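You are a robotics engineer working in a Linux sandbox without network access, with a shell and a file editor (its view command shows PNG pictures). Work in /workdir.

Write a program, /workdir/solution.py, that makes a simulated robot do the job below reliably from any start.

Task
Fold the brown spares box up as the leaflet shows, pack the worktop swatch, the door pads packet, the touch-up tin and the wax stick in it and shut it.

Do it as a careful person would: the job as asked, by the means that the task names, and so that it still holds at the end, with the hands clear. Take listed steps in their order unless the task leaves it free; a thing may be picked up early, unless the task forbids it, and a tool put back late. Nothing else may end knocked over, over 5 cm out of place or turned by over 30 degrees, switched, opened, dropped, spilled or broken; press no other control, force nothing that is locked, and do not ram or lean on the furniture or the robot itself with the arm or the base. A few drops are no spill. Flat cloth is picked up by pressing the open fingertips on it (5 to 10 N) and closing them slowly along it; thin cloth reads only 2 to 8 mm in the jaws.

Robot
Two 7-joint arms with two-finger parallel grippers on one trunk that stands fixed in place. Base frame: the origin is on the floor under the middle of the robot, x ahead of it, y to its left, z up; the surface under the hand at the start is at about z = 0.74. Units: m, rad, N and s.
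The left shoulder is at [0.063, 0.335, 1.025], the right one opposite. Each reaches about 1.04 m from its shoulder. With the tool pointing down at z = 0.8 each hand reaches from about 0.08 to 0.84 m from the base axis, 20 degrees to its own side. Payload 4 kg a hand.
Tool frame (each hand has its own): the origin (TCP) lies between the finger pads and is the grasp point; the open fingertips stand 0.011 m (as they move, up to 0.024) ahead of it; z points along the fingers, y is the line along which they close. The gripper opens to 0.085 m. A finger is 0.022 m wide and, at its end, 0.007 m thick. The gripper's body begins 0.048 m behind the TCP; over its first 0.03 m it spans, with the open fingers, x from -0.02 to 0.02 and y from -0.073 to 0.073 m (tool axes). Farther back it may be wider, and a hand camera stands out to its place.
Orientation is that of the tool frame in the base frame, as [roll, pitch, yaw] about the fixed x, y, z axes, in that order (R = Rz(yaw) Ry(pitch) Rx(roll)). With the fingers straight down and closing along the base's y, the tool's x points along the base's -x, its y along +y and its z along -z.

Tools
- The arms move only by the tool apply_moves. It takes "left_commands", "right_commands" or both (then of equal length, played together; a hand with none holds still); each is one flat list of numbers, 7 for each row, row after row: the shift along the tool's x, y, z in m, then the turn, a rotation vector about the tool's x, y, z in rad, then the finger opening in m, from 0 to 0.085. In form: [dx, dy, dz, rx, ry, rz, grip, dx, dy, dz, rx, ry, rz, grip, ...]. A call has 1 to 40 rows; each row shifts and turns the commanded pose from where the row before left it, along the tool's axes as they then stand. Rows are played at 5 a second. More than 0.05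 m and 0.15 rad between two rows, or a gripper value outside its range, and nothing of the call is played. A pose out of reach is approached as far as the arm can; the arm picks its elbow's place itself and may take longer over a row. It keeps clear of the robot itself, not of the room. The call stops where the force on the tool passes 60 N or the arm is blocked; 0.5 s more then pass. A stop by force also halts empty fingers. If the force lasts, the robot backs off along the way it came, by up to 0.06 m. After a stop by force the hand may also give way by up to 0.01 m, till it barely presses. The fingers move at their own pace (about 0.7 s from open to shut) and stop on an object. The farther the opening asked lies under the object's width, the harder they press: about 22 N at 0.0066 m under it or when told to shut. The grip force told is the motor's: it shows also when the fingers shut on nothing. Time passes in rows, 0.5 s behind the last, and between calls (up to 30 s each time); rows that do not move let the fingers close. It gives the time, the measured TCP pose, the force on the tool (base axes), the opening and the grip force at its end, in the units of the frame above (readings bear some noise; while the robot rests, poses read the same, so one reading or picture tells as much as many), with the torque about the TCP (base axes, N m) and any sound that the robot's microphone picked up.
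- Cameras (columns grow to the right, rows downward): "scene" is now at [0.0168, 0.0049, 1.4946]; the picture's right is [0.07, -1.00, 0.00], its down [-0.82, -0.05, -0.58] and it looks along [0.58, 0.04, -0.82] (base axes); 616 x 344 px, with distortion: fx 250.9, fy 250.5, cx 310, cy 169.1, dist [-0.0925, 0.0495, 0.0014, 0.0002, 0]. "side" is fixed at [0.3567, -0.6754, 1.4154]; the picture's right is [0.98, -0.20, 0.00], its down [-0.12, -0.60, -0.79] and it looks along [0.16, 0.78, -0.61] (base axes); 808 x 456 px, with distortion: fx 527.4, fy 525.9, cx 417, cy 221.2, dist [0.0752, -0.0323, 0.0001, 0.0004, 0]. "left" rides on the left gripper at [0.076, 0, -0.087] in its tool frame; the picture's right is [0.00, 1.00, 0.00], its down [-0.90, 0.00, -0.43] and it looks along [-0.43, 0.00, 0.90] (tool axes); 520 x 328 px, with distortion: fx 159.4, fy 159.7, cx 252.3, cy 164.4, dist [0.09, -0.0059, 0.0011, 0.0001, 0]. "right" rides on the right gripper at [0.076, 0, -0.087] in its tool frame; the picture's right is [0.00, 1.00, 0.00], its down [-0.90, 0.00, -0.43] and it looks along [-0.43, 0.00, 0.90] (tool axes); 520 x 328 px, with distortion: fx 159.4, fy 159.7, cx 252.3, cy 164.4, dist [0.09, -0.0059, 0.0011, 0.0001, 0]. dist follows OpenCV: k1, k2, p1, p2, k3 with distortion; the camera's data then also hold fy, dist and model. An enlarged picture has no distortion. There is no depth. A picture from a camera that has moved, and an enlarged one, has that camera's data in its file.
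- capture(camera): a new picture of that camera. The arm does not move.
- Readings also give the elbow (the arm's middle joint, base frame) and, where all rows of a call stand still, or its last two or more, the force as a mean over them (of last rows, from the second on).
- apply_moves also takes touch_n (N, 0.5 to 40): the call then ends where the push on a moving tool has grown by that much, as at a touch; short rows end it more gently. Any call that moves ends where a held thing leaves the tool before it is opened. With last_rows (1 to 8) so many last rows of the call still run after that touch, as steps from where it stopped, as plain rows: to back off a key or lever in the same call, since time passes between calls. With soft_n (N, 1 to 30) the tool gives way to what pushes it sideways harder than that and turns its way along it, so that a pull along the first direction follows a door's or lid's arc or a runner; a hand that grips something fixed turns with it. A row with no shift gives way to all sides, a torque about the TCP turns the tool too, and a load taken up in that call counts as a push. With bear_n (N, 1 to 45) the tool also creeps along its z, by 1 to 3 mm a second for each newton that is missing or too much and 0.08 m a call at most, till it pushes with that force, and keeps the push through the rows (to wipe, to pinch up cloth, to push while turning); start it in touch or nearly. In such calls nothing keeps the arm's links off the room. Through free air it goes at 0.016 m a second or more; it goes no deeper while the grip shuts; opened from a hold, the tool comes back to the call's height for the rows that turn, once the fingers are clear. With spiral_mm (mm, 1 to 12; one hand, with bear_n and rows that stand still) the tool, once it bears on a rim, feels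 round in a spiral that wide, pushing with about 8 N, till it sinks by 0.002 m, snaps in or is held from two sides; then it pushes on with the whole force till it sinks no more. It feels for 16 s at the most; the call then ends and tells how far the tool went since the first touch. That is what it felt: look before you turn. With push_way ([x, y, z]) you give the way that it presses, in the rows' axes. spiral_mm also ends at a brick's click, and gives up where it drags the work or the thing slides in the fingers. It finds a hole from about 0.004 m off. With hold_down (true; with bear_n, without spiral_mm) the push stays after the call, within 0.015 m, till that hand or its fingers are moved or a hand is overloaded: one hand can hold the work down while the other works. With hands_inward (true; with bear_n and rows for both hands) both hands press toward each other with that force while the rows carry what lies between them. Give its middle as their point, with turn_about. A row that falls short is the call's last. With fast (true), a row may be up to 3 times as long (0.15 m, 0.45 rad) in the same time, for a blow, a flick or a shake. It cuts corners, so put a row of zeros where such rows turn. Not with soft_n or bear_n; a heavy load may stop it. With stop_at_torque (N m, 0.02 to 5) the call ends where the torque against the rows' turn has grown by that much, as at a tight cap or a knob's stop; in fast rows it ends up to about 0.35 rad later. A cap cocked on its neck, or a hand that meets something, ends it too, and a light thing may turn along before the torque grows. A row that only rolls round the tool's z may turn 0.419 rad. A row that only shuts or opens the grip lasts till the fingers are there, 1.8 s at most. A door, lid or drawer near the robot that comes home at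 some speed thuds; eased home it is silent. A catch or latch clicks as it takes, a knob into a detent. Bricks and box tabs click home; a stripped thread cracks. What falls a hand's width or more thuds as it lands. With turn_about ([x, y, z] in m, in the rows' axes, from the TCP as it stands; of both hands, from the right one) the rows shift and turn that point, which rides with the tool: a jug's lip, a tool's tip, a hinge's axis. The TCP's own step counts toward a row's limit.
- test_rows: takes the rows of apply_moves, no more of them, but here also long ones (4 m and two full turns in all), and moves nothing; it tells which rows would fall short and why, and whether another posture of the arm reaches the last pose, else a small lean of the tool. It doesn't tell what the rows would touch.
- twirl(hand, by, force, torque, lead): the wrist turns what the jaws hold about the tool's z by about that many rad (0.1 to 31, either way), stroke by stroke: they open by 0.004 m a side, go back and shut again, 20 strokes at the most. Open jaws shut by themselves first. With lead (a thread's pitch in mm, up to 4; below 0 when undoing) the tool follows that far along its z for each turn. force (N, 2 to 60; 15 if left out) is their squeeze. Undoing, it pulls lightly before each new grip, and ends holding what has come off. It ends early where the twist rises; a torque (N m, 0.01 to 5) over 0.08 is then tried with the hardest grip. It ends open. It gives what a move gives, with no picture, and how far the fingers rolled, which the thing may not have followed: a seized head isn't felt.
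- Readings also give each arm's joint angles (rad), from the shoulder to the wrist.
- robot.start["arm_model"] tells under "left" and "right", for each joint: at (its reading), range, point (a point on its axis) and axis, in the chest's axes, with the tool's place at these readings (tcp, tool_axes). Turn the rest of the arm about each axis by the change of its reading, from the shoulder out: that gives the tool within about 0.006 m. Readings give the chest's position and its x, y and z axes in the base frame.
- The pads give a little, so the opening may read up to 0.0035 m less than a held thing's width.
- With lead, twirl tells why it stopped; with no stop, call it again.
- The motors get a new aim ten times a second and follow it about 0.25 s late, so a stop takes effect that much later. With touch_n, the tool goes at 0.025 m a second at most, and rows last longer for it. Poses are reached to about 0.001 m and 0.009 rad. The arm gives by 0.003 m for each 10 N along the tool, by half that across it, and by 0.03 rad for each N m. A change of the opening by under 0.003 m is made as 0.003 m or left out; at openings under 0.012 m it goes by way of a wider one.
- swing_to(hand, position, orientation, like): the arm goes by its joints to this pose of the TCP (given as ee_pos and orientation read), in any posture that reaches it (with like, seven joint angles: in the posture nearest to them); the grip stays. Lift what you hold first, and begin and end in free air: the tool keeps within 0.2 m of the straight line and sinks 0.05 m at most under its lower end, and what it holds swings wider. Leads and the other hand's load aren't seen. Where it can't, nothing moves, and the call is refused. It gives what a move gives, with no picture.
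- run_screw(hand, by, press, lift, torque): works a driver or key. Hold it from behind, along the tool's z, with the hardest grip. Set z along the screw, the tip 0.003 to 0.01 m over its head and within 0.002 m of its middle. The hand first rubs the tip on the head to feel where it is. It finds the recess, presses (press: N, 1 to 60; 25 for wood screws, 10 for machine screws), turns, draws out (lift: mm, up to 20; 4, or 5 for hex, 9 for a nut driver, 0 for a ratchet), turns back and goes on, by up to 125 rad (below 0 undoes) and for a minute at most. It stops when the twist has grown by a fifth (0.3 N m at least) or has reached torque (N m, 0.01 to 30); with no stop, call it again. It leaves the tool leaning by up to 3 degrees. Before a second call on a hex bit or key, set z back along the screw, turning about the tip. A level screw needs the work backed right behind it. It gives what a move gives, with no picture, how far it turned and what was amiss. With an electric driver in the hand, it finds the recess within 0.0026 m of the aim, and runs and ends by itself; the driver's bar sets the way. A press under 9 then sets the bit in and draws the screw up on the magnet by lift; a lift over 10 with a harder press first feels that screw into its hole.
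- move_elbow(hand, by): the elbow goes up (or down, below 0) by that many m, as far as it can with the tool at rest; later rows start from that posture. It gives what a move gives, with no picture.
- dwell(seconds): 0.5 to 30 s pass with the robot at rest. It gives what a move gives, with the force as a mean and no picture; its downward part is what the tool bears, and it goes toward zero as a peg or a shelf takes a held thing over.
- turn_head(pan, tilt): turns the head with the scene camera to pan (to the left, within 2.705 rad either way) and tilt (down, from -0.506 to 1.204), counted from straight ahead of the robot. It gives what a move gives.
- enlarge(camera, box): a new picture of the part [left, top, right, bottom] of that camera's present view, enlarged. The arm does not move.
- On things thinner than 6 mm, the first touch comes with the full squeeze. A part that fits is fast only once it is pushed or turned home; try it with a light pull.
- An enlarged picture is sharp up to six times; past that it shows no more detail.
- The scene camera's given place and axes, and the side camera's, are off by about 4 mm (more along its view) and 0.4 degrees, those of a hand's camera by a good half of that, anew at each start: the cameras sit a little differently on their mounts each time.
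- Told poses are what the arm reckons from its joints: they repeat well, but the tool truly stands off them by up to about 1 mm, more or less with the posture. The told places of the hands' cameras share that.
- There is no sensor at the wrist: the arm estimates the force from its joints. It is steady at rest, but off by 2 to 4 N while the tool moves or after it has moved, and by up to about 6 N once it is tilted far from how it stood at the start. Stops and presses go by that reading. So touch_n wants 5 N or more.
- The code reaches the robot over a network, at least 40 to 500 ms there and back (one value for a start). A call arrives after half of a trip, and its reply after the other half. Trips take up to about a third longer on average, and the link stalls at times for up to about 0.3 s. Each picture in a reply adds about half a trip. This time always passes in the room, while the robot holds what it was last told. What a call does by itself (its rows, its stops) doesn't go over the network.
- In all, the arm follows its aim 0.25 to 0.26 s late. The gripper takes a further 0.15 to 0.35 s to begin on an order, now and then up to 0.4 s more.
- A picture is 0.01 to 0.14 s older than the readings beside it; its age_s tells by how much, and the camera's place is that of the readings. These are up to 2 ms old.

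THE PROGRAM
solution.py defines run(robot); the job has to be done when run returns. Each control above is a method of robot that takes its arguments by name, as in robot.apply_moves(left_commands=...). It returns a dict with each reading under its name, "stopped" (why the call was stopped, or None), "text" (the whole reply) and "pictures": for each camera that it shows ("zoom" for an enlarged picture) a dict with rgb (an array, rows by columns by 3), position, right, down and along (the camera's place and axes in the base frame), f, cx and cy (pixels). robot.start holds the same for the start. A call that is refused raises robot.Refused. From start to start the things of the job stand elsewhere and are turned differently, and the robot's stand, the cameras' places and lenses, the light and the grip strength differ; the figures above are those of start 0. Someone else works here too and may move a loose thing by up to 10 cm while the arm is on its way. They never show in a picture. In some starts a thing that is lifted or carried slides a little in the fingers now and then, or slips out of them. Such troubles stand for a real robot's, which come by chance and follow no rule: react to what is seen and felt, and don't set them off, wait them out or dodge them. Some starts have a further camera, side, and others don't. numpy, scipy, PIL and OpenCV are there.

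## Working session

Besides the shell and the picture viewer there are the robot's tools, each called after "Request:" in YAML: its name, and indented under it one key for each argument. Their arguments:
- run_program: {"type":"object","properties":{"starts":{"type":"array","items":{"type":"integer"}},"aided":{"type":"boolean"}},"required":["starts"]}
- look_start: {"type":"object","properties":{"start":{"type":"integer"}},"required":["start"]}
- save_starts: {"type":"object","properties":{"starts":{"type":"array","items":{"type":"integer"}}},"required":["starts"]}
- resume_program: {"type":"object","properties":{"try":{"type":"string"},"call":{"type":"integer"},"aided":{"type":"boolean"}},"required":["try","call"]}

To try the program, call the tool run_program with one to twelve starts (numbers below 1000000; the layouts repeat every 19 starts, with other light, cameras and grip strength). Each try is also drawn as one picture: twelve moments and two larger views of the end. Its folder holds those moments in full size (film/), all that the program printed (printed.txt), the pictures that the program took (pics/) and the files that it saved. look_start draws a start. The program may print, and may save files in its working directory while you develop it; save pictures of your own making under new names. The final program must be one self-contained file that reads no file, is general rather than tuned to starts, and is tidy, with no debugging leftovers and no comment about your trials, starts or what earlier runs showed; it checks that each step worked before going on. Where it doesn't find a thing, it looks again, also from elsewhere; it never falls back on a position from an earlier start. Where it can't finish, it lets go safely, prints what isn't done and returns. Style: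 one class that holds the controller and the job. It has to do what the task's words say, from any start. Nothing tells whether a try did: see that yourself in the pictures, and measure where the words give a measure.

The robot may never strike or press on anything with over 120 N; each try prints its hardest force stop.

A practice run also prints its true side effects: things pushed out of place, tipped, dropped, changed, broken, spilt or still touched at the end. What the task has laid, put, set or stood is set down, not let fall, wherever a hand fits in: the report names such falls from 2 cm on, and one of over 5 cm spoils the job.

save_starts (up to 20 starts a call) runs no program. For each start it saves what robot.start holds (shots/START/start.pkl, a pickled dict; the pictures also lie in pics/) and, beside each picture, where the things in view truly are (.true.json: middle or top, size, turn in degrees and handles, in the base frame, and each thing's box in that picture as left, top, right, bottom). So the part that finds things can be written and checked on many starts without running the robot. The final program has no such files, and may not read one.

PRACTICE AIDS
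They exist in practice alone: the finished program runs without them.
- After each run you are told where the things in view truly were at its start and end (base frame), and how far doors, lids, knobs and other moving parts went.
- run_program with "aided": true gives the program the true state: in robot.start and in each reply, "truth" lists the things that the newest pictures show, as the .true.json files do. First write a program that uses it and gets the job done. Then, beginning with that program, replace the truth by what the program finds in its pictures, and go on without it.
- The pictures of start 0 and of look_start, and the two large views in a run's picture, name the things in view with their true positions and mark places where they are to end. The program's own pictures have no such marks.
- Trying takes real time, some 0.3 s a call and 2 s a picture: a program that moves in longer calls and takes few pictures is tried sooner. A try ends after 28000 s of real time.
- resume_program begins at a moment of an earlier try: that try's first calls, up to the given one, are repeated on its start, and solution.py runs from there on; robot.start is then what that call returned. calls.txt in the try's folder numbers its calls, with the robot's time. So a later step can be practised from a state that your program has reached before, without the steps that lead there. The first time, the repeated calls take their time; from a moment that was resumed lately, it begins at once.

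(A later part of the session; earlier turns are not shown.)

```bash
cd /workdir; cat src/e_fold* src/f_job*
```

```text
    # ---------------------------------------------------------------- folding

    def slide_box(self):
        """Draws the blank to its station under two pressing hands; it lags, so they go a little past."""
        goal, spots, ways = self.station + 0.15 * (self.station - self.box), {}, {}
        for hand, y in ((FRONT, -10), (LID, 235)):
            short = self.station[0] - OVER_EDGE + 50 - to_world(self.box, (0, y, 0))[0]
            spots[hand] = spot = np.array([np.clip(short, 0, 60), y, CARD])
            way = to_world(goal, spot) - to_world(self.box, spot)
            drag = 5 * way[:2] / max(3, np.linalg.norm(way))
            ways[hand] = [tip(to_world(frame, spot), (frame[2], 0, 0), 50, (*drag * (index > 0), -12))
                          for index, frame in enumerate(np.linspace(self.box, goal, 5))]
        self.go({hand: [tip(spot + (0, 0, z), (0, 0, 0), 50) for z in (100, 8)] for hand, spot in spots.items()})
        self.settle(*HANDS)
        self.go(ways, 8, WORLD)
        self.box = self.station

    def hold(self, hand, x, y, brace=(0, 0), lean=20):
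        """Presses the shut fingers on the flat card, braced against the other hand's push."""
        turn, z = (90 * hand, 0, hand * lean), CARD + FINGER_HALF * sin(lean)
        self.go({hand: [tip((x, y, 110), turn), tip((x, y, z + 5), turn)]})
        self.settle(hand)
        self.go({hand: [tip((x, y, z), turn, 0, push) for push in (None, (0, 0, -12), (*brace, -28))]}, 5)
        self.go({hand: [tip((x, y, z), turn, 0, (*brace, -28 - 0.8 * (HOLD + self.push(hand)[2])))]}, 5)

    def feel_edge(self, hand, pressing, way):
        """Pushes on a panel's edge and takes the box to stand where that edge is felt."""
        for _ in range(3):
            self.go({hand: [pressing]}, 2.5)
            shift = np.clip((self.tcp(hand) - pressing.tcp)[:2] @ way + PAD_GIVE, -5, 5)
            if abs(shift) < 1.5:
                break
            self.box = np.array([*to_world(self.box, (*shift * way, 0))[:2], self.box[2]])

    def break_crease(self, hand, finger, way, length, lap):
        """Pushes on a flat panel's edge and takes it up far enough that it stays clear of the table."""
        def on_edge(angle, push, lift=6):
            force = push * heading(-angle) + lift * heading(90 - angle)
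            return finger(edge + length * (cos(angle) - 1), length * sin(angle) - lap, *force)

        edge = length + FINGER_HALF
        self.go({hand: [finger(edge + 14, 110), finger(edge + 14, 8)]})
        self.settle(hand)
        self.go({hand: [finger(edge + 10, 1 - lap), finger(edge, 1 - lap), finger(edge, 1 - lap, 3),
                        on_edge(0, 5, -5)]}, 2.5)
        self.feel_edge(hand, on_edge(0, 12, -4), way)
        self.go({hand: [on_edge(0, BITE, -4)] * 2}, 2.5)
        self.go({hand: [on_edge(angle, BITE, min(6, angle / 2)) for angle in range(4, 33, 4)]}, 5)
        if self.push(hand)[:2] @ way > -7:
            raise Setback("the fingers slipped off the card's edge")
        self.go({hand: [on_edge(26, 18, 3), on_edge(20, 12, 1), on_edge(15, 0, 0), finger(edge + 12, 10)]}, 3)

    def bend(self, hand, now, crease, way, length, over):
        """Bends a panel about its crease to this angle, with the narrow face of the shut fingers."""
        way = np.array(way)
        azimuth = 90 * hand if way[1] else -180 * hand if way[0] > 0 else 0

        def finger(out, z, push=0, lift=0, lean=0):
            return tip((*crease + way * out, z), (azimuth, *way * lean), 0, (*-push * way, lift))

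        def follow(angle, force=4):
            if angle <= 85:
                return finger(length * cos(angle) + 1.5 * sin(angle) + FINGER_HALF,
                              max(0, 1.5 + length * sin(angle) - 1.5 * cos(angle) - 9), min(12, force / sin(angle)))
            lean = np.clip((angle - 90) * 0.45, 0, 20)
            out, z = ((length - 9 - np.clip((angle - 90) / 9, 0, 5)) * heading(angle)
                      + (1.5 + FINGER_HALF * abs(sin(angle + lean))) * heading(angle - 90))
            force *= 1 + np.clip((angle - 130) / 30, 0, 1)
            return finger(out, z + 1.5, force * sin(angle), force * cos(angle), lean)

        flat = now < 20
        if flat:
            self.break_crease(hand, finger, way, length, 5 if way[0] < 0 else 0)
        if way[0]:
            crease = np.add(crease, (0, 60 * hand))
        self.go({hand: [finger(length + 23, z) for z in ((6,) if flat else (110, 6))]}, 15)
        self.go({hand: [follow(9, 0)]}, 5)
        if flat:
            self.feel_edge(hand, follow(9), way)
        self.go({hand: list(map(follow, np.linspace(10, over, int(over / 5))))}, 5)
        return finger, follow

    def overbend(self, hand, name, crease, way, length, over):
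        """Bends a panel past its place, so that it springs back to it, and lets it go slowly."""
        finger, follow = self.bend(hand, self.folds.get(name, 0), crease, way, length, over)
        self.hear(self.robot.dwell(seconds=3))
        clear = 70 if over < 100 else 45
        self.go({hand: [follow(angle, 0) for angle in np.arange(over, min(70, over - 55), -10)]
                 + [finger(clear, 45), finger(clear, 100)]}, 10)

    def fold_side(self, side):
        self.hold(LID, -20 * side, 28, (11 * side, 0))
        self.overbend(FRONT, f"{SIDES[side]} side", (91.6 * side, 0), (side, 0), 55, 152)

    def fold_ear(self, side, end):
        """The hand at that end sweeps the ear in, while the other grips its side upright."""
        def on_side(inward, y, up):
            return side * (91.6 + up * cos(84) - inward * sin(84)), y, 1.5 + up * sin(84) + inward * cos(84)

        def sweep(angle, up=27):
            point = on_side(42 * sin(angle) - 14.5 * cos(angle), end * (83.3 + 42 * cos(angle) + 14.5 * sin(angle)), up)
            return tip(point, (90 * end, 6 * side, 10 * end))

        def steady(y, up, grip):
            return tip(on_side(0, -end * y, up), (-90 * end, 6 * side, -15 * end), grip)

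        self.go({-end: [steady(62, 100, 45)], end: [sweep(-35, 100)]})
        self.go({-end: [steady(50, 28, 45)], end: [sweep(-35)]}, 25)
        self.go({-end: [steady(50, 28, 0)] * 4})
        self.go({end: list(map(sweep, np.linspace(-20, 158, 17)))}, 10)
        self.go({end: [*map(sweep, range(143, 50, -15)), sweep(55, 85)]}, 15)
        self.go({-end: [Pose(grip=40)] * 3 + [steady(62, 85, 45)]}, 20)

    def fold_front(self):
        """Stands the inner wall up, rolls the front wall up behind it and turns it down inside."""
        def narrow(front, inner, azimuth=-90):
            y, z = wall_point(front, inner, 44)
            return tip((0, y - FINGER_HALF, z), (azimuth, 0, 0), 0, (0, 4 * sin(front + inner), 4 * cos(front + inner)))

        def inner_finger(point, grip, lean, offset=0, force=None):
            return tip((0, *point), (0, 0, -lean), grip, force, -grip / 2 - offset)

        def straddle(inner, out, lean, gap):
            point = wall_point(90, inner, out) - (0, 3)
            return inner_finger(point, (point[0] + 88.1 + gap) / cos(lean), lean)

        def outer_finger(front, grip):
            top = (-86.6, 1.5) + 55 * heading(180 - front) + 1.5 * heading(270 - front)
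            return tip((0, top[0], max(2, top[1] - 11)), (0, 0, -30), grip, (0, 3, 0), grip / 2)

        raised, bent = self.folds.get("front", 0), self.folds.get("top", 0) + self.folds.get("inner", 0)
        turning_in = [straddle(*place) for place in (
            (88, 39, 4, 12), (94, 40, 12, 7), (102, 41, 18, 2), (112, 42, 18, 0), (120, 42, 16, 0), (128, 42, 13, 0),
            (135, 42, 10, 0), (143, 43, 8, 0), (150, 44, 5, 0), (158, 46, 2, 0))] + [tip((0, -77, 7), (0, 0, 0), 24)]
        self.hold(LID, 0, 40, (0, -11), 15)
        if raised > 25 and bent > 72:
            behind = outer_finger(raised - 14, 85)
            self.go({FRONT: [behind._replace(tcp=behind.tcp + (0, 0, 90)), behind]}, 20)
            self.go({FRONT: [outer_finger(front, 85) for front in np.linspace(raised - 10, 90, 12)]
                     + [outer_finger(90, grip) for grip in range(81, 55, -4)]}, 5)
            del turning_in[:2]
        else:
            if raised > 25:
                behind = narrow(raised - 10, bent - 15)
                self.go({FRONT: [behind._replace(tcp=behind.tcp + (0, 0, 90)), behind]}, 20)
            else:
                self.bend(FRONT, bent, (0, -146), (0, -1), 55.2, 80)
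            self.go({FRONT: [narrow(front, 80) for front in np.arange(max(5, raised - 15), 90, 5)]
                     + [narrow(88, 82)]}, 5)
            self.go({FRONT: [narrow(88, 82, 0)]}, 5)
            self.go({FRONT: [inner_finger(wall_point(90, 84, 43), grip, -6, 6.5, (0, 0, -4))
                             for grip in range(0, 61, 4)]}, 5)
        for pose in turning_in:  # one at a time, so that the jaws keep up with the arm
            self.go({FRONT: [pose]}, 5)
        self.latch()

    def latch(self):
        """With the wall between its fingers, the hand presses the wall's top down till the tabs meet the
        floor, eases off to pinch them over their slots, and presses again till they click."""
        def over_wall(y, z, grip):
            return tip((55, y, z), (0, -46, 0), grip)

        self.go({FRONT: [over_wall(-80, 23, 24)]}, 8)
        self.go({FRONT: [over_wall(-83.3, 20, 24)] + [over_wall(-83.3, 20, 13)] * 4}, 4)
        for force, grip in ((44, 13), (27, 13), (27, 0), (45, 0)) * 3:
            self.bear_down(FRONT, force, grip)
            if self.clicks > 1:
                break
        self.bear_down(FRONT, 40, 14, 10)
        self.latched = self.clicks > 1
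        if self.latched:
            self.folds.update({f"{name} {panel}": 89.5 for name in SIDES.values() for panel in ("side", "front ear")})
        self.go({FRONT: [Pose(grip=60)] * 4 + [over_wall(-83.3, z, 60) for z in (22, 75)]}, 10, lenient=True)

    def seat_tabs(self):
        """The tabs click before they are fully down: the fingertips press the wall's top level."""
        def on_top(z, force=0):
            return tip((0, -79, z), (0, 0, 0), 0, (0, 0, -force))

        self.go({FRONT: [on_top(110), on_top(64)]})
        self.settle(FRONT)
        self.go({FRONT: [on_top(58), on_top(58, 28)]}, 5)
        self.bear_down(FRONT, 40, 0)
        self.seated = self.push(FRONT)[2] < -30 and abs(self.tcp(FRONT)[2] - on_top(57).tcp[2]) < 4
        self.go({FRONT: [on_top(60), on_top(80)]}, 8)

    def fold_wing(self, side):
        self.hold(FRONT, 0, 182, (11 * side, 0))
        self.overbend(LID, f"{SIDES[side]} wing", (87 * side, 210), (side, 0), 47.5, 163)

    def fold_flap(self):
        """The flap is left half bent: tucked in, it then presses on the front wall and keeps the lid shut."""
        self.hold(FRONT, 0, 182, (0, 11))
        self.overbend(LID, "flap", (0, 304.7), (0, 1), 47.3, 88)

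    def raise_back(self):
        """Swings the back wall and the lid up together by the flap, pulling them straight."""
        def by_flap(angle, grip=0, pull=0):
            lean = 30 - 0.8 * angle
            point = (86.6, 1.5) + 218.1 * heading(angle) + 14 * heading(90 - lean)
            return tip((0, *point), (0, 0, lean), grip, (0, *pull * (heading(angle) + 0.4 * heading(angle + 90))))

        self.hold(FRONT, 0, -10, lean=25)
        self.go({LID: [tip((0, 350, 90), (0, 0, 25), 40), tip((0, 345, 70), (0, 0, 30), 40), by_flap(0, 40)]}, 25)
        self.settle(LID)
        self.go({LID: [by_flap(0)] * 5})
        self.go({LID: [by_flap(angle, 0, 3) for angle in (3, 7, 12, 18, 24, 30, 38, 45, 52, 60, 68, 75)]}, 12)
        self.hear(self.robot.dwell(seconds=3))
        self.go({LID: list(map(by_flap, np.linspace(75, 32, 6)))}, 15)
        loose = by_flap(32, 45)
        self.go({LID: [loose] * 4 + [loose._replace(tcp=loose.tcp + (0, 5, 70))]}, 15)

    def shut(self):
        """Swings the lid over, tucks the flap in behind the front wall and presses the lid home."""
        def corner(point, hand, lean, force=None):
            """Puts the leaning fingertips' corner that is nearest the box's middle at this (y, z)."""
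            y, z = np.add(point, FINGER_HALF * np.array([hand * cos(lean), -sin(lean)]))
            return tip((0, y, z), (90 * hand, 0, hand * lean), 0, None if force is None else (0, *force))

        def under(out, angle, lean):
            return corner((86.6, 1.5) + out * heading(angle), LID, lean, heading(angle + 90))

        def on_lid(lid, out):
            return (86.6, 56.6) + out * heading(90 + lid) + 1.5 * heading(lid)

        def clamp(lid, down=25, ahead=3):
            return tip((0, *on_lid(lid, 6)), (90, 0, 90 - lid), 0, (0, -ahead, -down))

        def on_flap(lid, flap, force):
            point = (86.6, 56.6) + 163 * heading(90 + lid) + 27 * heading(90 + lid + flap) + 1.5 * heading(lid + flap)
            return corner(point, FRONT, 35, -force * heading(lid + flap))

        def on_wall(y, z, force=0):
            return tip((0, y + FINGER_HALF * cos(35), z + FINGER_HALF * sin(35)), (-90, 0, -35), 0, (0, 0, -force))

        def on_top(z, force=0):
            return tip((0, -50, z), (-90, 0, 0), 0, (0, 0, -force))

        back = min(40, self.folds["back"])
        self.go({FRONT: [on_wall(-160, 104), on_wall(-100, 66), on_wall(-83.3, 64)]})
        self.settle(FRONT)
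        self.go({FRONT: [on_wall(-83.3, 58.3), on_wall(-83.3, 58.3, 22)]}, 5)
        self.go({LID: [under(285, back + 15, 35), under(270, back + 7, 40),
                       under(250, back - 6, 45), under(190, back - 4, 52)]}, 20)
        self.go({LID: [under(*place) for place in ((175, 38, 55), (160, 45, 55), (150, 55, 55), (115, 62, 55),
                                                   (95, 70, 50), (85, 80, 45), (80, 90, 40))]}, 10)
        self.go({LID: [corner(on_lid(lid, 25 - lid / 7), LID, 41 - lid / 9, -(5 + lid / 13) * heading(lid))
                       for lid in range(5, 56, 10)] + [clamp(55, 12, 4), clamp(55)]}, 4)
        self.go({FRONT: [on_wall(-83.3, 59), on_wall(-95, 66), on_wall(-160, 104)]}, 10)
        self.go({LID: list(map(clamp, (58, 61, 64, 66)))})
        self.go({FRONT: [on_wall(-150, 129), on_flap(62, 45, 0)]}, 15)
        self.settle(FRONT)
        self.go({FRONT: [on_flap(*place) for place in ((66, 58, 1), (67, 70, 3), (68, 84, 5), (69, 98, 6),
                                                       (72, 100, 6), (76, 99, 6), (79, 96, 6))]}, 3)
        self.go({LID: list(map(clamp, (69, 72, 75, 79)))})
        self.go({FRONT: [on_wall(-129, 79), tip((0, -110, 130), (-90, 0, -10))]}, 8)
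        self.go({FRONT: [on_top(110), on_top(85), on_top(58.1, 3)]}, 5)
        self.go({FRONT: [on_top(58.1, 15)], LID: [clamp(88, 20)]}, 4)
        self.go({LID: [clamp(88, 0, 0), tip((0, 100, 90), (90, 0, 10))]}, 10)
        self.go({FRONT: [on_top(58.1), on_top(65), on_top(90)]}, 6)

    # ---------------------------------------------------------------- the job

    def get_ready(self):
        """Finds the blank and the table's edge, and mirrors the world if the lid lies to the right."""
        for hand in sorted(HANDS, key=lambda hand: -hand * self.aim[hand].tcp[1]):
            self.swing(hand, np.array([400.0, hand * 500, 235]))
        self.set_up_cameras()
        x, y, yaw = search_box(self.survey(), {}, np.array([560.0, 0]), (200, 300), range(0, 360, 5), 8)
        if cos(yaw) < 0:
            self.flip, y, yaw = -1, -y, 180 - yaw
            self.read_aims()
        self.box = np.array([x, y, wrap(yaw)])
        self.station = np.array([self.table_edge() + OVER_EDGE, -60, 0])

    def off_station(self):
        """How far the blank's ends lie from where they should, in multiples of what does no harm."""
        ends = [(0, -100, 0), (0, 230, 0)]
        return (abs(to_world(self.box, ends) - to_world(self.station, ends))[:, :2] / (10, 25)).max()

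    def bring_box(self, clear):
        """Slides the blank to its station; the way is cleared first if so asked or if it is long."""
        for attempt in range(TRIES + 2):
            if (clear and not attempt) or self.off_station() > 4:
                self.clear_the_way()
                self.locate_box()
            if self.off_station() < 1:
                return
            self.slide_box()
            self.locate_box()
        raise Setback("the blank would not slide into place")

    def lay_out(self):
        self.bring_box(clear=True)
        self.calibrate()

    def steps(self):
        """The job in the leaflet's order."""
        def fold(what, act, meant, short, also=lambda: True):
            crease = next(iter(meant))
            return Step(what, act, lambda: self.folds[crease] > meant[crease] - short and also(), meant, True)

        yield Step("lay the blank out", self.lay_out, lambda: self.errors["scene"].any())
        for side, name in SIDES.items():
            meant = {f"{name} side": 85, f"{name} back ear": -18, f"{name} front ear": -18}
            yield fold(f"fold the {name} side up", partial(self.fold_side, side), meant, 12)
        for (side, name), (end, end_name) in product(SIDES.items(), ENDS.items()):
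            ear = f"{name} {end_name} ear"
            yield fold(f"fold the {ear} in", partial(self.fold_ear, side, end), {ear: 82, f"{name} side": 84}, 17)
        yield fold("lock the front wall", self.fold_front, {"front": 90, "top": 88, "inner": 92}, 8,
                   lambda: self.latched)
        yield Step("press the tabs home", self.seat_tabs, lambda: self.seated)
        for side, name in SIDES.items():
            yield fold(f"fold the {name} wing", partial(self.fold_wing, side), {f"{name} wing": 96}, 11)
        yield fold("fold the flap", self.fold_flap, {"flap": 52}, 15)
        yield fold("raise the back wall", self.raise_back, {"back": 28, "lid": 0}, 10)
        for name in ITEMS:
            yield Step(f"pack the {name}", partial(self.pack, name), lambda name=name: name in self.packed)
        yield Step("shut the lid", self.shut, lambda: self.folds["back"] + self.folds["lid"] > 173,
                   {"back": 90, "lid": 90, "flap": 88})

    def see_through(self, step):
        """Acts and looks, again if need be, till the step is seen to be done."""
        for attempt in range(TRIES):
            try:
                if step.at_station:
                    self.bring_box(clear=attempt > 0)
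                step.act()
            except (Setback, self.robot.Refused) as setback:
                print(f"Trying to {step.what}: {setback}.")
                self.let_go()
            self.locate_box(step.meant)
            if step.done():
                return
        raise Setback(f"{TRIES} tries to {step.what} failed")

    def let_go(self):
        """Puts back what a hand carries, frees what it pinches and lifts both hands."""
        with suppress(Setback):
            if self.holding():
                hand, trail = self.load.hand, self.load.trail
                z = trail[0].tcp[2]
                self.go({hand: [pose._replace(tcp=(*pose.tcp[:2], z + OVER_WALL))
                                for pose in (self.aim[hand], *trail[::-1])]}, 30, WORLD)
                self.set_down(z, OVER_WALL)
        if self.load:
            name, hand = self.load[:2]
            self.items[name], self.load = self.items[name]._replace(frame=self.tcp(hand, WORLD) * (1, 1, 0)), None
        with suppress(Setback):
            self.go({hand: [Pose(grip=min(85, self.opening(hand) + 25) * (self.opening(hand) > 1))] * 3
                     for hand in HANDS})
            self.rise(HANDS, 150)

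    def run(self):
        steps = list(self.steps())
        try:
            self.get_ready()
            while steps:
                self.see_through(steps[0])
                del steps[0]
        except (Setback, self.robot.Refused) as setback:
            self.let_go()
            print(f"Stopped: {setback}. Not done: {', '.join(step.what for step in steps)}.")
        else:
            print("The box is folded, packed and shut.")


def run(robot):
    BoxPacker(robot).run()
```

```bash
cd /workdir; cat dev/mk.sh dev/rs.sh dev/drops.py dev/t15.py dev/t14.py dev/t13.py dev/l.sh dev/s.sh; cat dev/h.py
```

```text
#!/bin/bash
cd /workdir; cat src/[a-z]_*.py > solution.py
if [ -n "$1" ]; then cat dev/h.py dev/$1.py >> solution.py; fi
python -m py_compile solution.py
#!/bin/bash
# rs.sh RUN CALL exp : build solution.py with the state saved at that call
cd /workdir; dev/mk.sh $3
python - $1 $2 <<'P'
import pickle,sys,base64
S=pickle.load(open('runs/%s/states.pkl'%sys.argv[1],'rb')); n=int(sys.argv[2]); k=max(k for k in S if k<=n)
print('state of call',k,'of',sorted(S))
open('solution.py','a').write('\nimport base64\nSTATE=base64.b64decode(%r)\nCALL0=%d\n'%(base64.b64encode(S[k]),n))
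P
LOUD=0
def job(s):
    g=s.go; pics=[]
    def pic(tag):
        v=s.shoot(HEAD,block((*to_world(s.station,(20,-30,0))[:2],0),(170,190),60)); im=cv2.resize(np.clip(v.rgb*90,0,255).astype(np.uint8)[...,::-1],(330,230))
        cv2.putText(im,'%d %s'%(s.robot.n,tag),(4,14),0,0.5,(0,255,255),1); pics.append(im)
        p=pics+[pics[0]*0]*(-len(pics)%4); cv2.imwrite('sheet.png',np.vstack([np.hstack(p[i:i+4]) for i in range(0,len(p),4)]))
    st=dict(fresh=0)
    def go(ways,*a,**k):
        if s.load and DROP.get(s.load.name[:3]) and len(ways[s.load.hand])==3 and ways[s.load.hand][0].tcp is not None:
            h=s.load.hand; w=ways[h]; at=DROP[s.load.name[:3]].pop(0); a0,b0=np.array(w[0].tcp),np.array(w[1].tcp)
            ts=np.linspace(0,1,101); P=a0+ts[:,None]*(b0-a0); t=ts[np.argmin(abs((abs(P[:,:2])-(91.6,84)).max(1)-at))]
            t0=s.aim[h].turn-(s.box[2],0,0)
            g({h:[w[0],Pose(a0+t*(b0-a0),t0+t*(np.array(w[1].turn)-t0))]},30); g({h:[Pose(grip=s.load.width+12)]*4}); s.say('drop',at,'at',s.tcp(h))
            st['fresh']='%s %d'%(s.load.name[:3],at)
            raise Setback('test drop')
        return g(ways,*a,**k)
    s.go=go
    bv=s.box_views
    def box_views(az=0):
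        v=bv(az)
        if st['fresh']:
            pic(st['fresh']); st['fresh']=0
            s.say('   truth',*['%s %s z%.0f'%(k[:3],to_frame(s.box,(*s.tframe(x)[:2],0))[:2],x['centre'][2]*1000-740) for k,x in s.robot.fresh.items() if k in ITEMS and k not in s.packed and abs(s.tframe(x)[1]-s.box[1])<220])
        return v
    s.box_views=box_views
    db=s.draw_box
    def draw_box(shift):
        s.say('draw',shift); db(shift)
        if np.linalg.norm((s.box-s.station)[:2])>35: pic('drawn')
    s.draw_box=draw_box
    try: steps(s,'pack the worktop','pack the wax'); s.survey(); pic('packed'); steps(s,'shut')
    finally: s.survey(); pic('end')
def run(robot): guarded(resumed(robot),job)
exec(open('dev/t13.py').read().split("if __name__")[0])
T=[]
for run in [r.split('/')[1] for r in sorted(glob.glob('runs/068*/states.pkl')+glob.glob('runs/07[25]*/states.pkl'))]:
    S=pickle.load(open('runs/%s/states.pkl'%run,'rb')); st=[pickle.loads(S[k]) for k in sorted(S)]
    pre=[x for x in st if not x['packed']][-1]; st=[x for x in st if x['packed']]
    if not st: continue
    fin=st[-1]['packed']; seq=list(fin); flip=pre['flip']; line=[]; k=0
    for f in sorted(glob.glob('runs/%s/pics/*_zoom.json'%run)):
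        j=json.load(open(f)); o=np.array(j['position'])*(1000,1000*flip,1000)-(0,0,740)
        if k>3 or abs(o[2]-197)>8 or np.linalg.norm(o[:2]-st[k]['box'][:2])>135: continue
        name=seq[k]; hand=1 if pre['items'][name][1]>-30 else -1; cam='left' if hand*flip>0 else 'right'
        v=corrected(view(run,int(f.split('/')[-1][:3]),cam,flip),pre['errors'][cam]); box=st[k]['box']
        rgb=v.rgb.copy(); tcp=np.array([*fin[name][:2],110]); row=int(project(v,tcp-(0,0,20))[1])-5; rgb[row:]=BROWN
        v=v._replace(rgb=cv2.copyMakeBorder(rgb,600,600,600,600,cv2.BORDER_CONSTANT,value=BROWN),centre=np.add(v.centre,600))
        P=[ITEMS[n]._replace(frame=fin[n]) for n in seq[:k+1]]; k+=1
        a=stray(ITEMS[name],v,box,P[:-1]); b=stray(ITEMS[name],v,box,P)
        line.append('%s %s%s'%(name[:3],'None' if a is None else 'd%.0f w%.0f'%(np.linalg.norm(a.frame[:2]-P[-1].frame[:2]),a.width),' FALSE' if b else ''))
        if (b or a is None) and len(T)<16: T.append(np.clip(plan([v],to_world(box,grid((0,0),(88,80),1,25)))*90,0,255).astype(np.uint8)[...,::-1])
    print(run,'; '.join(line))
if T: sheet([T[i:i+8] for i in range(0,len(T),8)],'/tmp/a.png')
exec(open('dev/ld.py').read())
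def fines(run):
    F=pickle.load(open('runs/%s/fine.pkl'%run,'rb'))
    for f in F: v=View(*f['view']); f['v']=v._replace(rgb=v.rgb.astype(np.float32))
    return F
if __name__=='__main__':
    F=fines('087_start1916'); T=[]
    for i,f in enumerate(F):
        if f['item'][0].startswith('touch'): print(i,f['v'].origin.round(),end='; ')
    def crop(i,c,z):
        P=plan([F[i]['v']],grid(c,(55,55),0.4,z)); T.append(np.clip(P*80,0,255).astype(np.uint8)[...,::-1].copy()); m=P[137-35:137+35,137-20:137+20].reshape(-1,3); print('\n',i,m.mean(0).round(2).tolist(),np.median(m,0).round(2).tolist(),end='')
    k=[i for i,f in enumerate(F) if f['item'][0].startswith('touch')]
    crop(k[0],(451,-356),26); crop(k[1],(445,-160),50); crop(k[2],(443,-383),26); crop(k[3],(443,-383),26)
    for i in k[4:]:
        if np.linalg.norm(F[i]['v'].origin[:2]-(530,-100))<90: crop(i,(463,-97),73); break
    cv2.imwrite('/tmp/a.png',np.hstack(T))
exec(open('dev/ld.py').read())
import json,os
def rd(f): return cv2.imread(f)[...,::-1]
def view(run,n,cam,flip):
    fs=sorted(glob.glob('runs/%s/pics/*_%s.png'%(run,cam))); tc=table_colour(rd(fs[1]))
    f='runs/%s/pics/%03d_zoom.png'%(run,n); j=json.load(open(f[:-3]+'json')); M=np.diag([1.,flip,1])
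    rgb=(cv2.GaussianBlur(rd(f).astype(np.float32),(0,0),0.7)+10)/tc
    return View(cam,rgb.astype(np.float32),M@j['position']*1000-(0,0,740),np.array([j['right'],j['down'],j['along']])@M,j['f'],(j['cx'],j['cy']))
if __name__=='__main__':
    v=view('086_start2016',475,'right',-1); print(v.origin)
    for it in postures(ITEMS['door pads packet']):
        s,seen=sighting(it,[v],(632,10),(140,140),[]); print(it.length,it.width,it.height,round(s,2),seen.frame)
    P=plan([v],grid((632,10),(70,70),0.4,65)); cv2.imwrite('/tmp/a.png',np.clip(P*90,0,255).astype(np.uint8)[...,::-1])
    print(P[175,175],P[300,175],P[175,60],P[175,300])
#!/bin/bash
sed -e 's/\.[0-9]* / /g' -e 's/\.[0-9]*\]/]/g' -e 's/  */ /g' -e 's/\[ /[/g' runs/$1*/log.txt | grep -v -e ' q ' -e '^ File' -e '^ ~' | sed -n "${2:-1},${3:-70}p" | cut -c1-${4:-170}
#!/bin/bash
# s.sh RUN : only the troubles
for r in runs/$1*; do echo "== $r"; grep -v -e 'match' -e ' == ' -e 'packed at' $r/log.txt | grep -e '!' -e Trying -e Stopped -e Error -e 'The box' -e 'back=9' | cut -c1-${2:-170}; grep ' == ' $r/log.txt | wc -l; done


# ---- development harness
import pickle, time, traceback
np.set_printoptions(precision=1,suppress=True,linewidth=200)
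_print=print
def print(*a):
    with open('log.txt','a') as f: _print(*a,file=f)
    if LOUD or str(a[0]).startswith(('Stopped','The box','Trying','Traceback')): _print(*a)
LOUD=0
SHORT={'lid flap':'flap','lid':'lid','back wall':'back','front wall':'front','wall top':'top','inner wall':'inner'}
class Spy:
    def __init__(s,robot): s.r=robot; s.T={}; s.fresh={}; s.start=robot.start; s.Refused=robot.Refused; s.n=0; s.note(robot.start)
    def note(s,r):
        for x in r.get('truth') or []: s.T[x['name']]=s.fresh[x['name']]=x
    def __getattr__(s,k):
        f=getattr(s.r,k)
        def call(**a):
            r=f(**a); s.n+=1; s.note(r)
            if 'left_ft_force' in r:
                with open('forces.txt','a') as o: _print(s.n,k[:5],'%.0f'%r['time_s'],*[np.array(r[h+'_ft_force']).round().astype(int) for h in('left','right')],*[np.degrees(r[h+'_joint angles']).round().astype(int) for h in('left','right')],file=o)
            if k in('apply_moves','swing_to'):
                ex=[l for l in r['text'].split('\n') if l and not l.startswith(('time_s','left_','right_','chest','head')) and 'stops so far' not in l and 'joints allow' not in l]
                if ex and (s.loud or 'held thing' not in r['text']): print('   !%d'%s.n,' | '.join(ex)[:400])
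            return r
        return call
    loud=0
class Dev(BoxPacker):
    def __init__(s,robot):
        BoxPacker.__init__(s,Spy(robot)); s.saved=[]
    def tframe(s,x,box=False):
        yaw=x['yaw']; 
        if box and s.flip<0: yaw-=180
        return np.array([x['centre'][0]*1000,x['centre'][1]*1000*s.flip,wrap(yaw*s.flip)])
    def tbox(s):
        x=s.robot.T.get('brown spares box'); return None if x is None else s.tframe(x,True)
    def tfolds(s,T=None):
        o={}
        for k,x in (s.robot.fresh if T is None else T).items():
            if 'now' in x:
                n=k[17:]; a,c=('far','near') if s.flip<0 else ('near','far')
                o[SHORT.get(n) or n.replace('left',a).replace('right',c).replace('lid wing','wing')]=x['now']
        return o
    def say(s,*a): print('#%d t%.0f'%(s.robot.n,s.reply['time_s']),*a)
    def show(s,tag,*hands):
        s.say(tag,*['|%s %s e%s F%s w%.0f'%('LF'[h<0],s.tcp(h),s.tcp(h)-to_frame(s.box,s.aim[h].tcp),s.push(h),s.opening(h)) for h in hands or HANDS])
    def fstr(s,f): return ' '.join('%s=%.0f'%(''.join(w[0] for w in k.split()) if ' ' in k else k,v) for k,v in sorted(f.items()) if abs(v)>1)
    def peek(s,tag='',cam=0):
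        s.robot.fresh={}; s.shoot(cam,block((*to_world(s.box,(0,60,0))[:2],s.box[2]),(200,330),70))
        s.say('  peek',tag,None if s.tbox() is None else s.tbox()-s.box,s.fstr(s.tfolds()))
    def box_views(s,azimuth=0):
        s.robot.fresh={}; v=BoxPacker.box_views(s,azimuth)
        s.saved.append(dict(views=[tuple(w._replace(rgb=w.rgb.astype(np.float16))) for w in v],box=s.box,folds=dict(s.folds),true=s.tfolds(s.robot.T),fresh=s.tfolds(),tbox=s.tbox(),n=s.robot.n)); return v
    def locate_box(s,c=()):
        BoxPacker.locate_box(s,c); t=s.tfolds()
        s.say('box',s.box,*(() if s.tbox() is None else ('err',s.box-s.tbox())),' '.join('%s=%.0f%s'%(''.join(w[0] for w in k.split()) if ' ' in k else k,s.folds[k],'/%.0f'%t[k] if k in t else '') for k in c))
        s.keep(); s.say('    q',*[np.degrees(s.reading(h,'joint angles')).round().astype(int).tolist() for h in HANDS])
    def see_through(s,step):
        s.say('==',step.what); BoxPacker.see_through(s,step)
    def pack(s,name):
        BoxPacker.pack(s,name); f=s.packed[name].frame; s.say('  packed at',to_frame(s.box,(*f[:2],0))[:2],'%.0f'%f[2])
    def keep(s):
        st={k:getattr(s,k) for k in ('flip','box','errors','station','folds','items','packed','latched','clicks')}
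        st['items'],st['packed']=({k:tuple(v) for k,v in d.items()} for d in (s.items,s.packed))
        st['lenses']={k:{**v,'rgb':np.zeros(v['rgb'].shape[:2]+(0,))} for k,v in s.lenses.items()}
        s.states=getattr(s,'states',{}); s.states[s.robot.n]=pickle.dumps(st)
    def restore(s,blob):
        for k,v in pickle.loads(blob).items(): setattr(s,k,v)
        s.items,s.packed=({k:Item(*v) if isinstance(v,tuple) else ITEMS[k]._replace(frame=v) for k,v in d.items()} for d in (s.items,s.packed))
        s.aim={}; s.read_aims()
    def find_items(s,views):
        BoxPacker.find_items(s,views)
        s.say('items',*['%s h%d%s %s%s'%(k[:4],v.height,'L'*any(v.label),v.frame,(v.frame-s.tframe(s.robot.T[k]))[:2] if k in s.robot.T else '') for k,v in s.items.items()])
    def dump(s):
        pickle.dump(s.saved,open('saved.pkl','wb')); pickle.dump(FINE,open('fine.pkl','wb')); pickle.dump(getattr(s,'states',{}),open('states.pkl','wb'))
def resumed(robot):
    s=Dev(robot); s.restore(STATE); s.robot.n=CALL0; return s
def guarded(s,f):
    try: f(s)
    except Exception: print('Traceback',traceback.format_exc()[-900:])
    s.dump()
def steps(s,first,last=None):
    L=list(s.steps()); i=[k for k,x in enumerate(L) if first in x.what][0]; j=[k for k,x in enumerate(L) if last in x.what][0] if last else len(L)
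    for x in L[i:j+1]: s.see_through(x)
def trace(s,hands=(),peek=None):
    """print after every waypoint"""
    g=s.go
    def go(ways,step=40,frame=None,**o):
        if step>5: r=g(ways,step,frame,**o); s.show('go',*hands); return r
        for i in range(max(map(len,ways.values()))):
            r=g({h:[w[min(i,len(w)-1)]] for h,w in ways.items()},step,frame,**o); s.show(' %d'%i,*hands)
            if peek is not None: s.peek('',peek)
        return r
    s.go=go
    return g
def watch(s,hands=(),peek=None,below=5.1):
    g=s.go
    def go(ways,step=40,frame=None,**o):
        r=g(ways,step,frame,**o)
        if step<below:
            s.show('go',*(hands or ways))
            if peek is not None: s.peek('',peek)
        return r
    s.go=go
_mi=match_item
FINE=[]
def match_item(*a):
    r=_mi(*a)
    if a[5]<1:
        if len(a[1])==1 and (not FINE or FINE[-1]['id']!=a[1][0].rgb.sum()): FINE.append(dict(id=a[1][0].rgb.sum(),item=tuple(a[0]),view=tuple(a[1][0]._replace(rgb=a[1][0].rgb.astype(np.float16))),foot=a[6],others=[tuple(o) for o in a[8]],r=r))
        if len(a[1])==1 and r[0]>.5 or len(a[1])>1 and r[0]<0.8: print('      match',a[0].name[:4],'h%d%s'%(a[0].height,'L'*any(a[0].label)),a[1][0].camera[0],'f%d'%a[6],'s%d'%(100*r[0]),r[1])
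    return r
```

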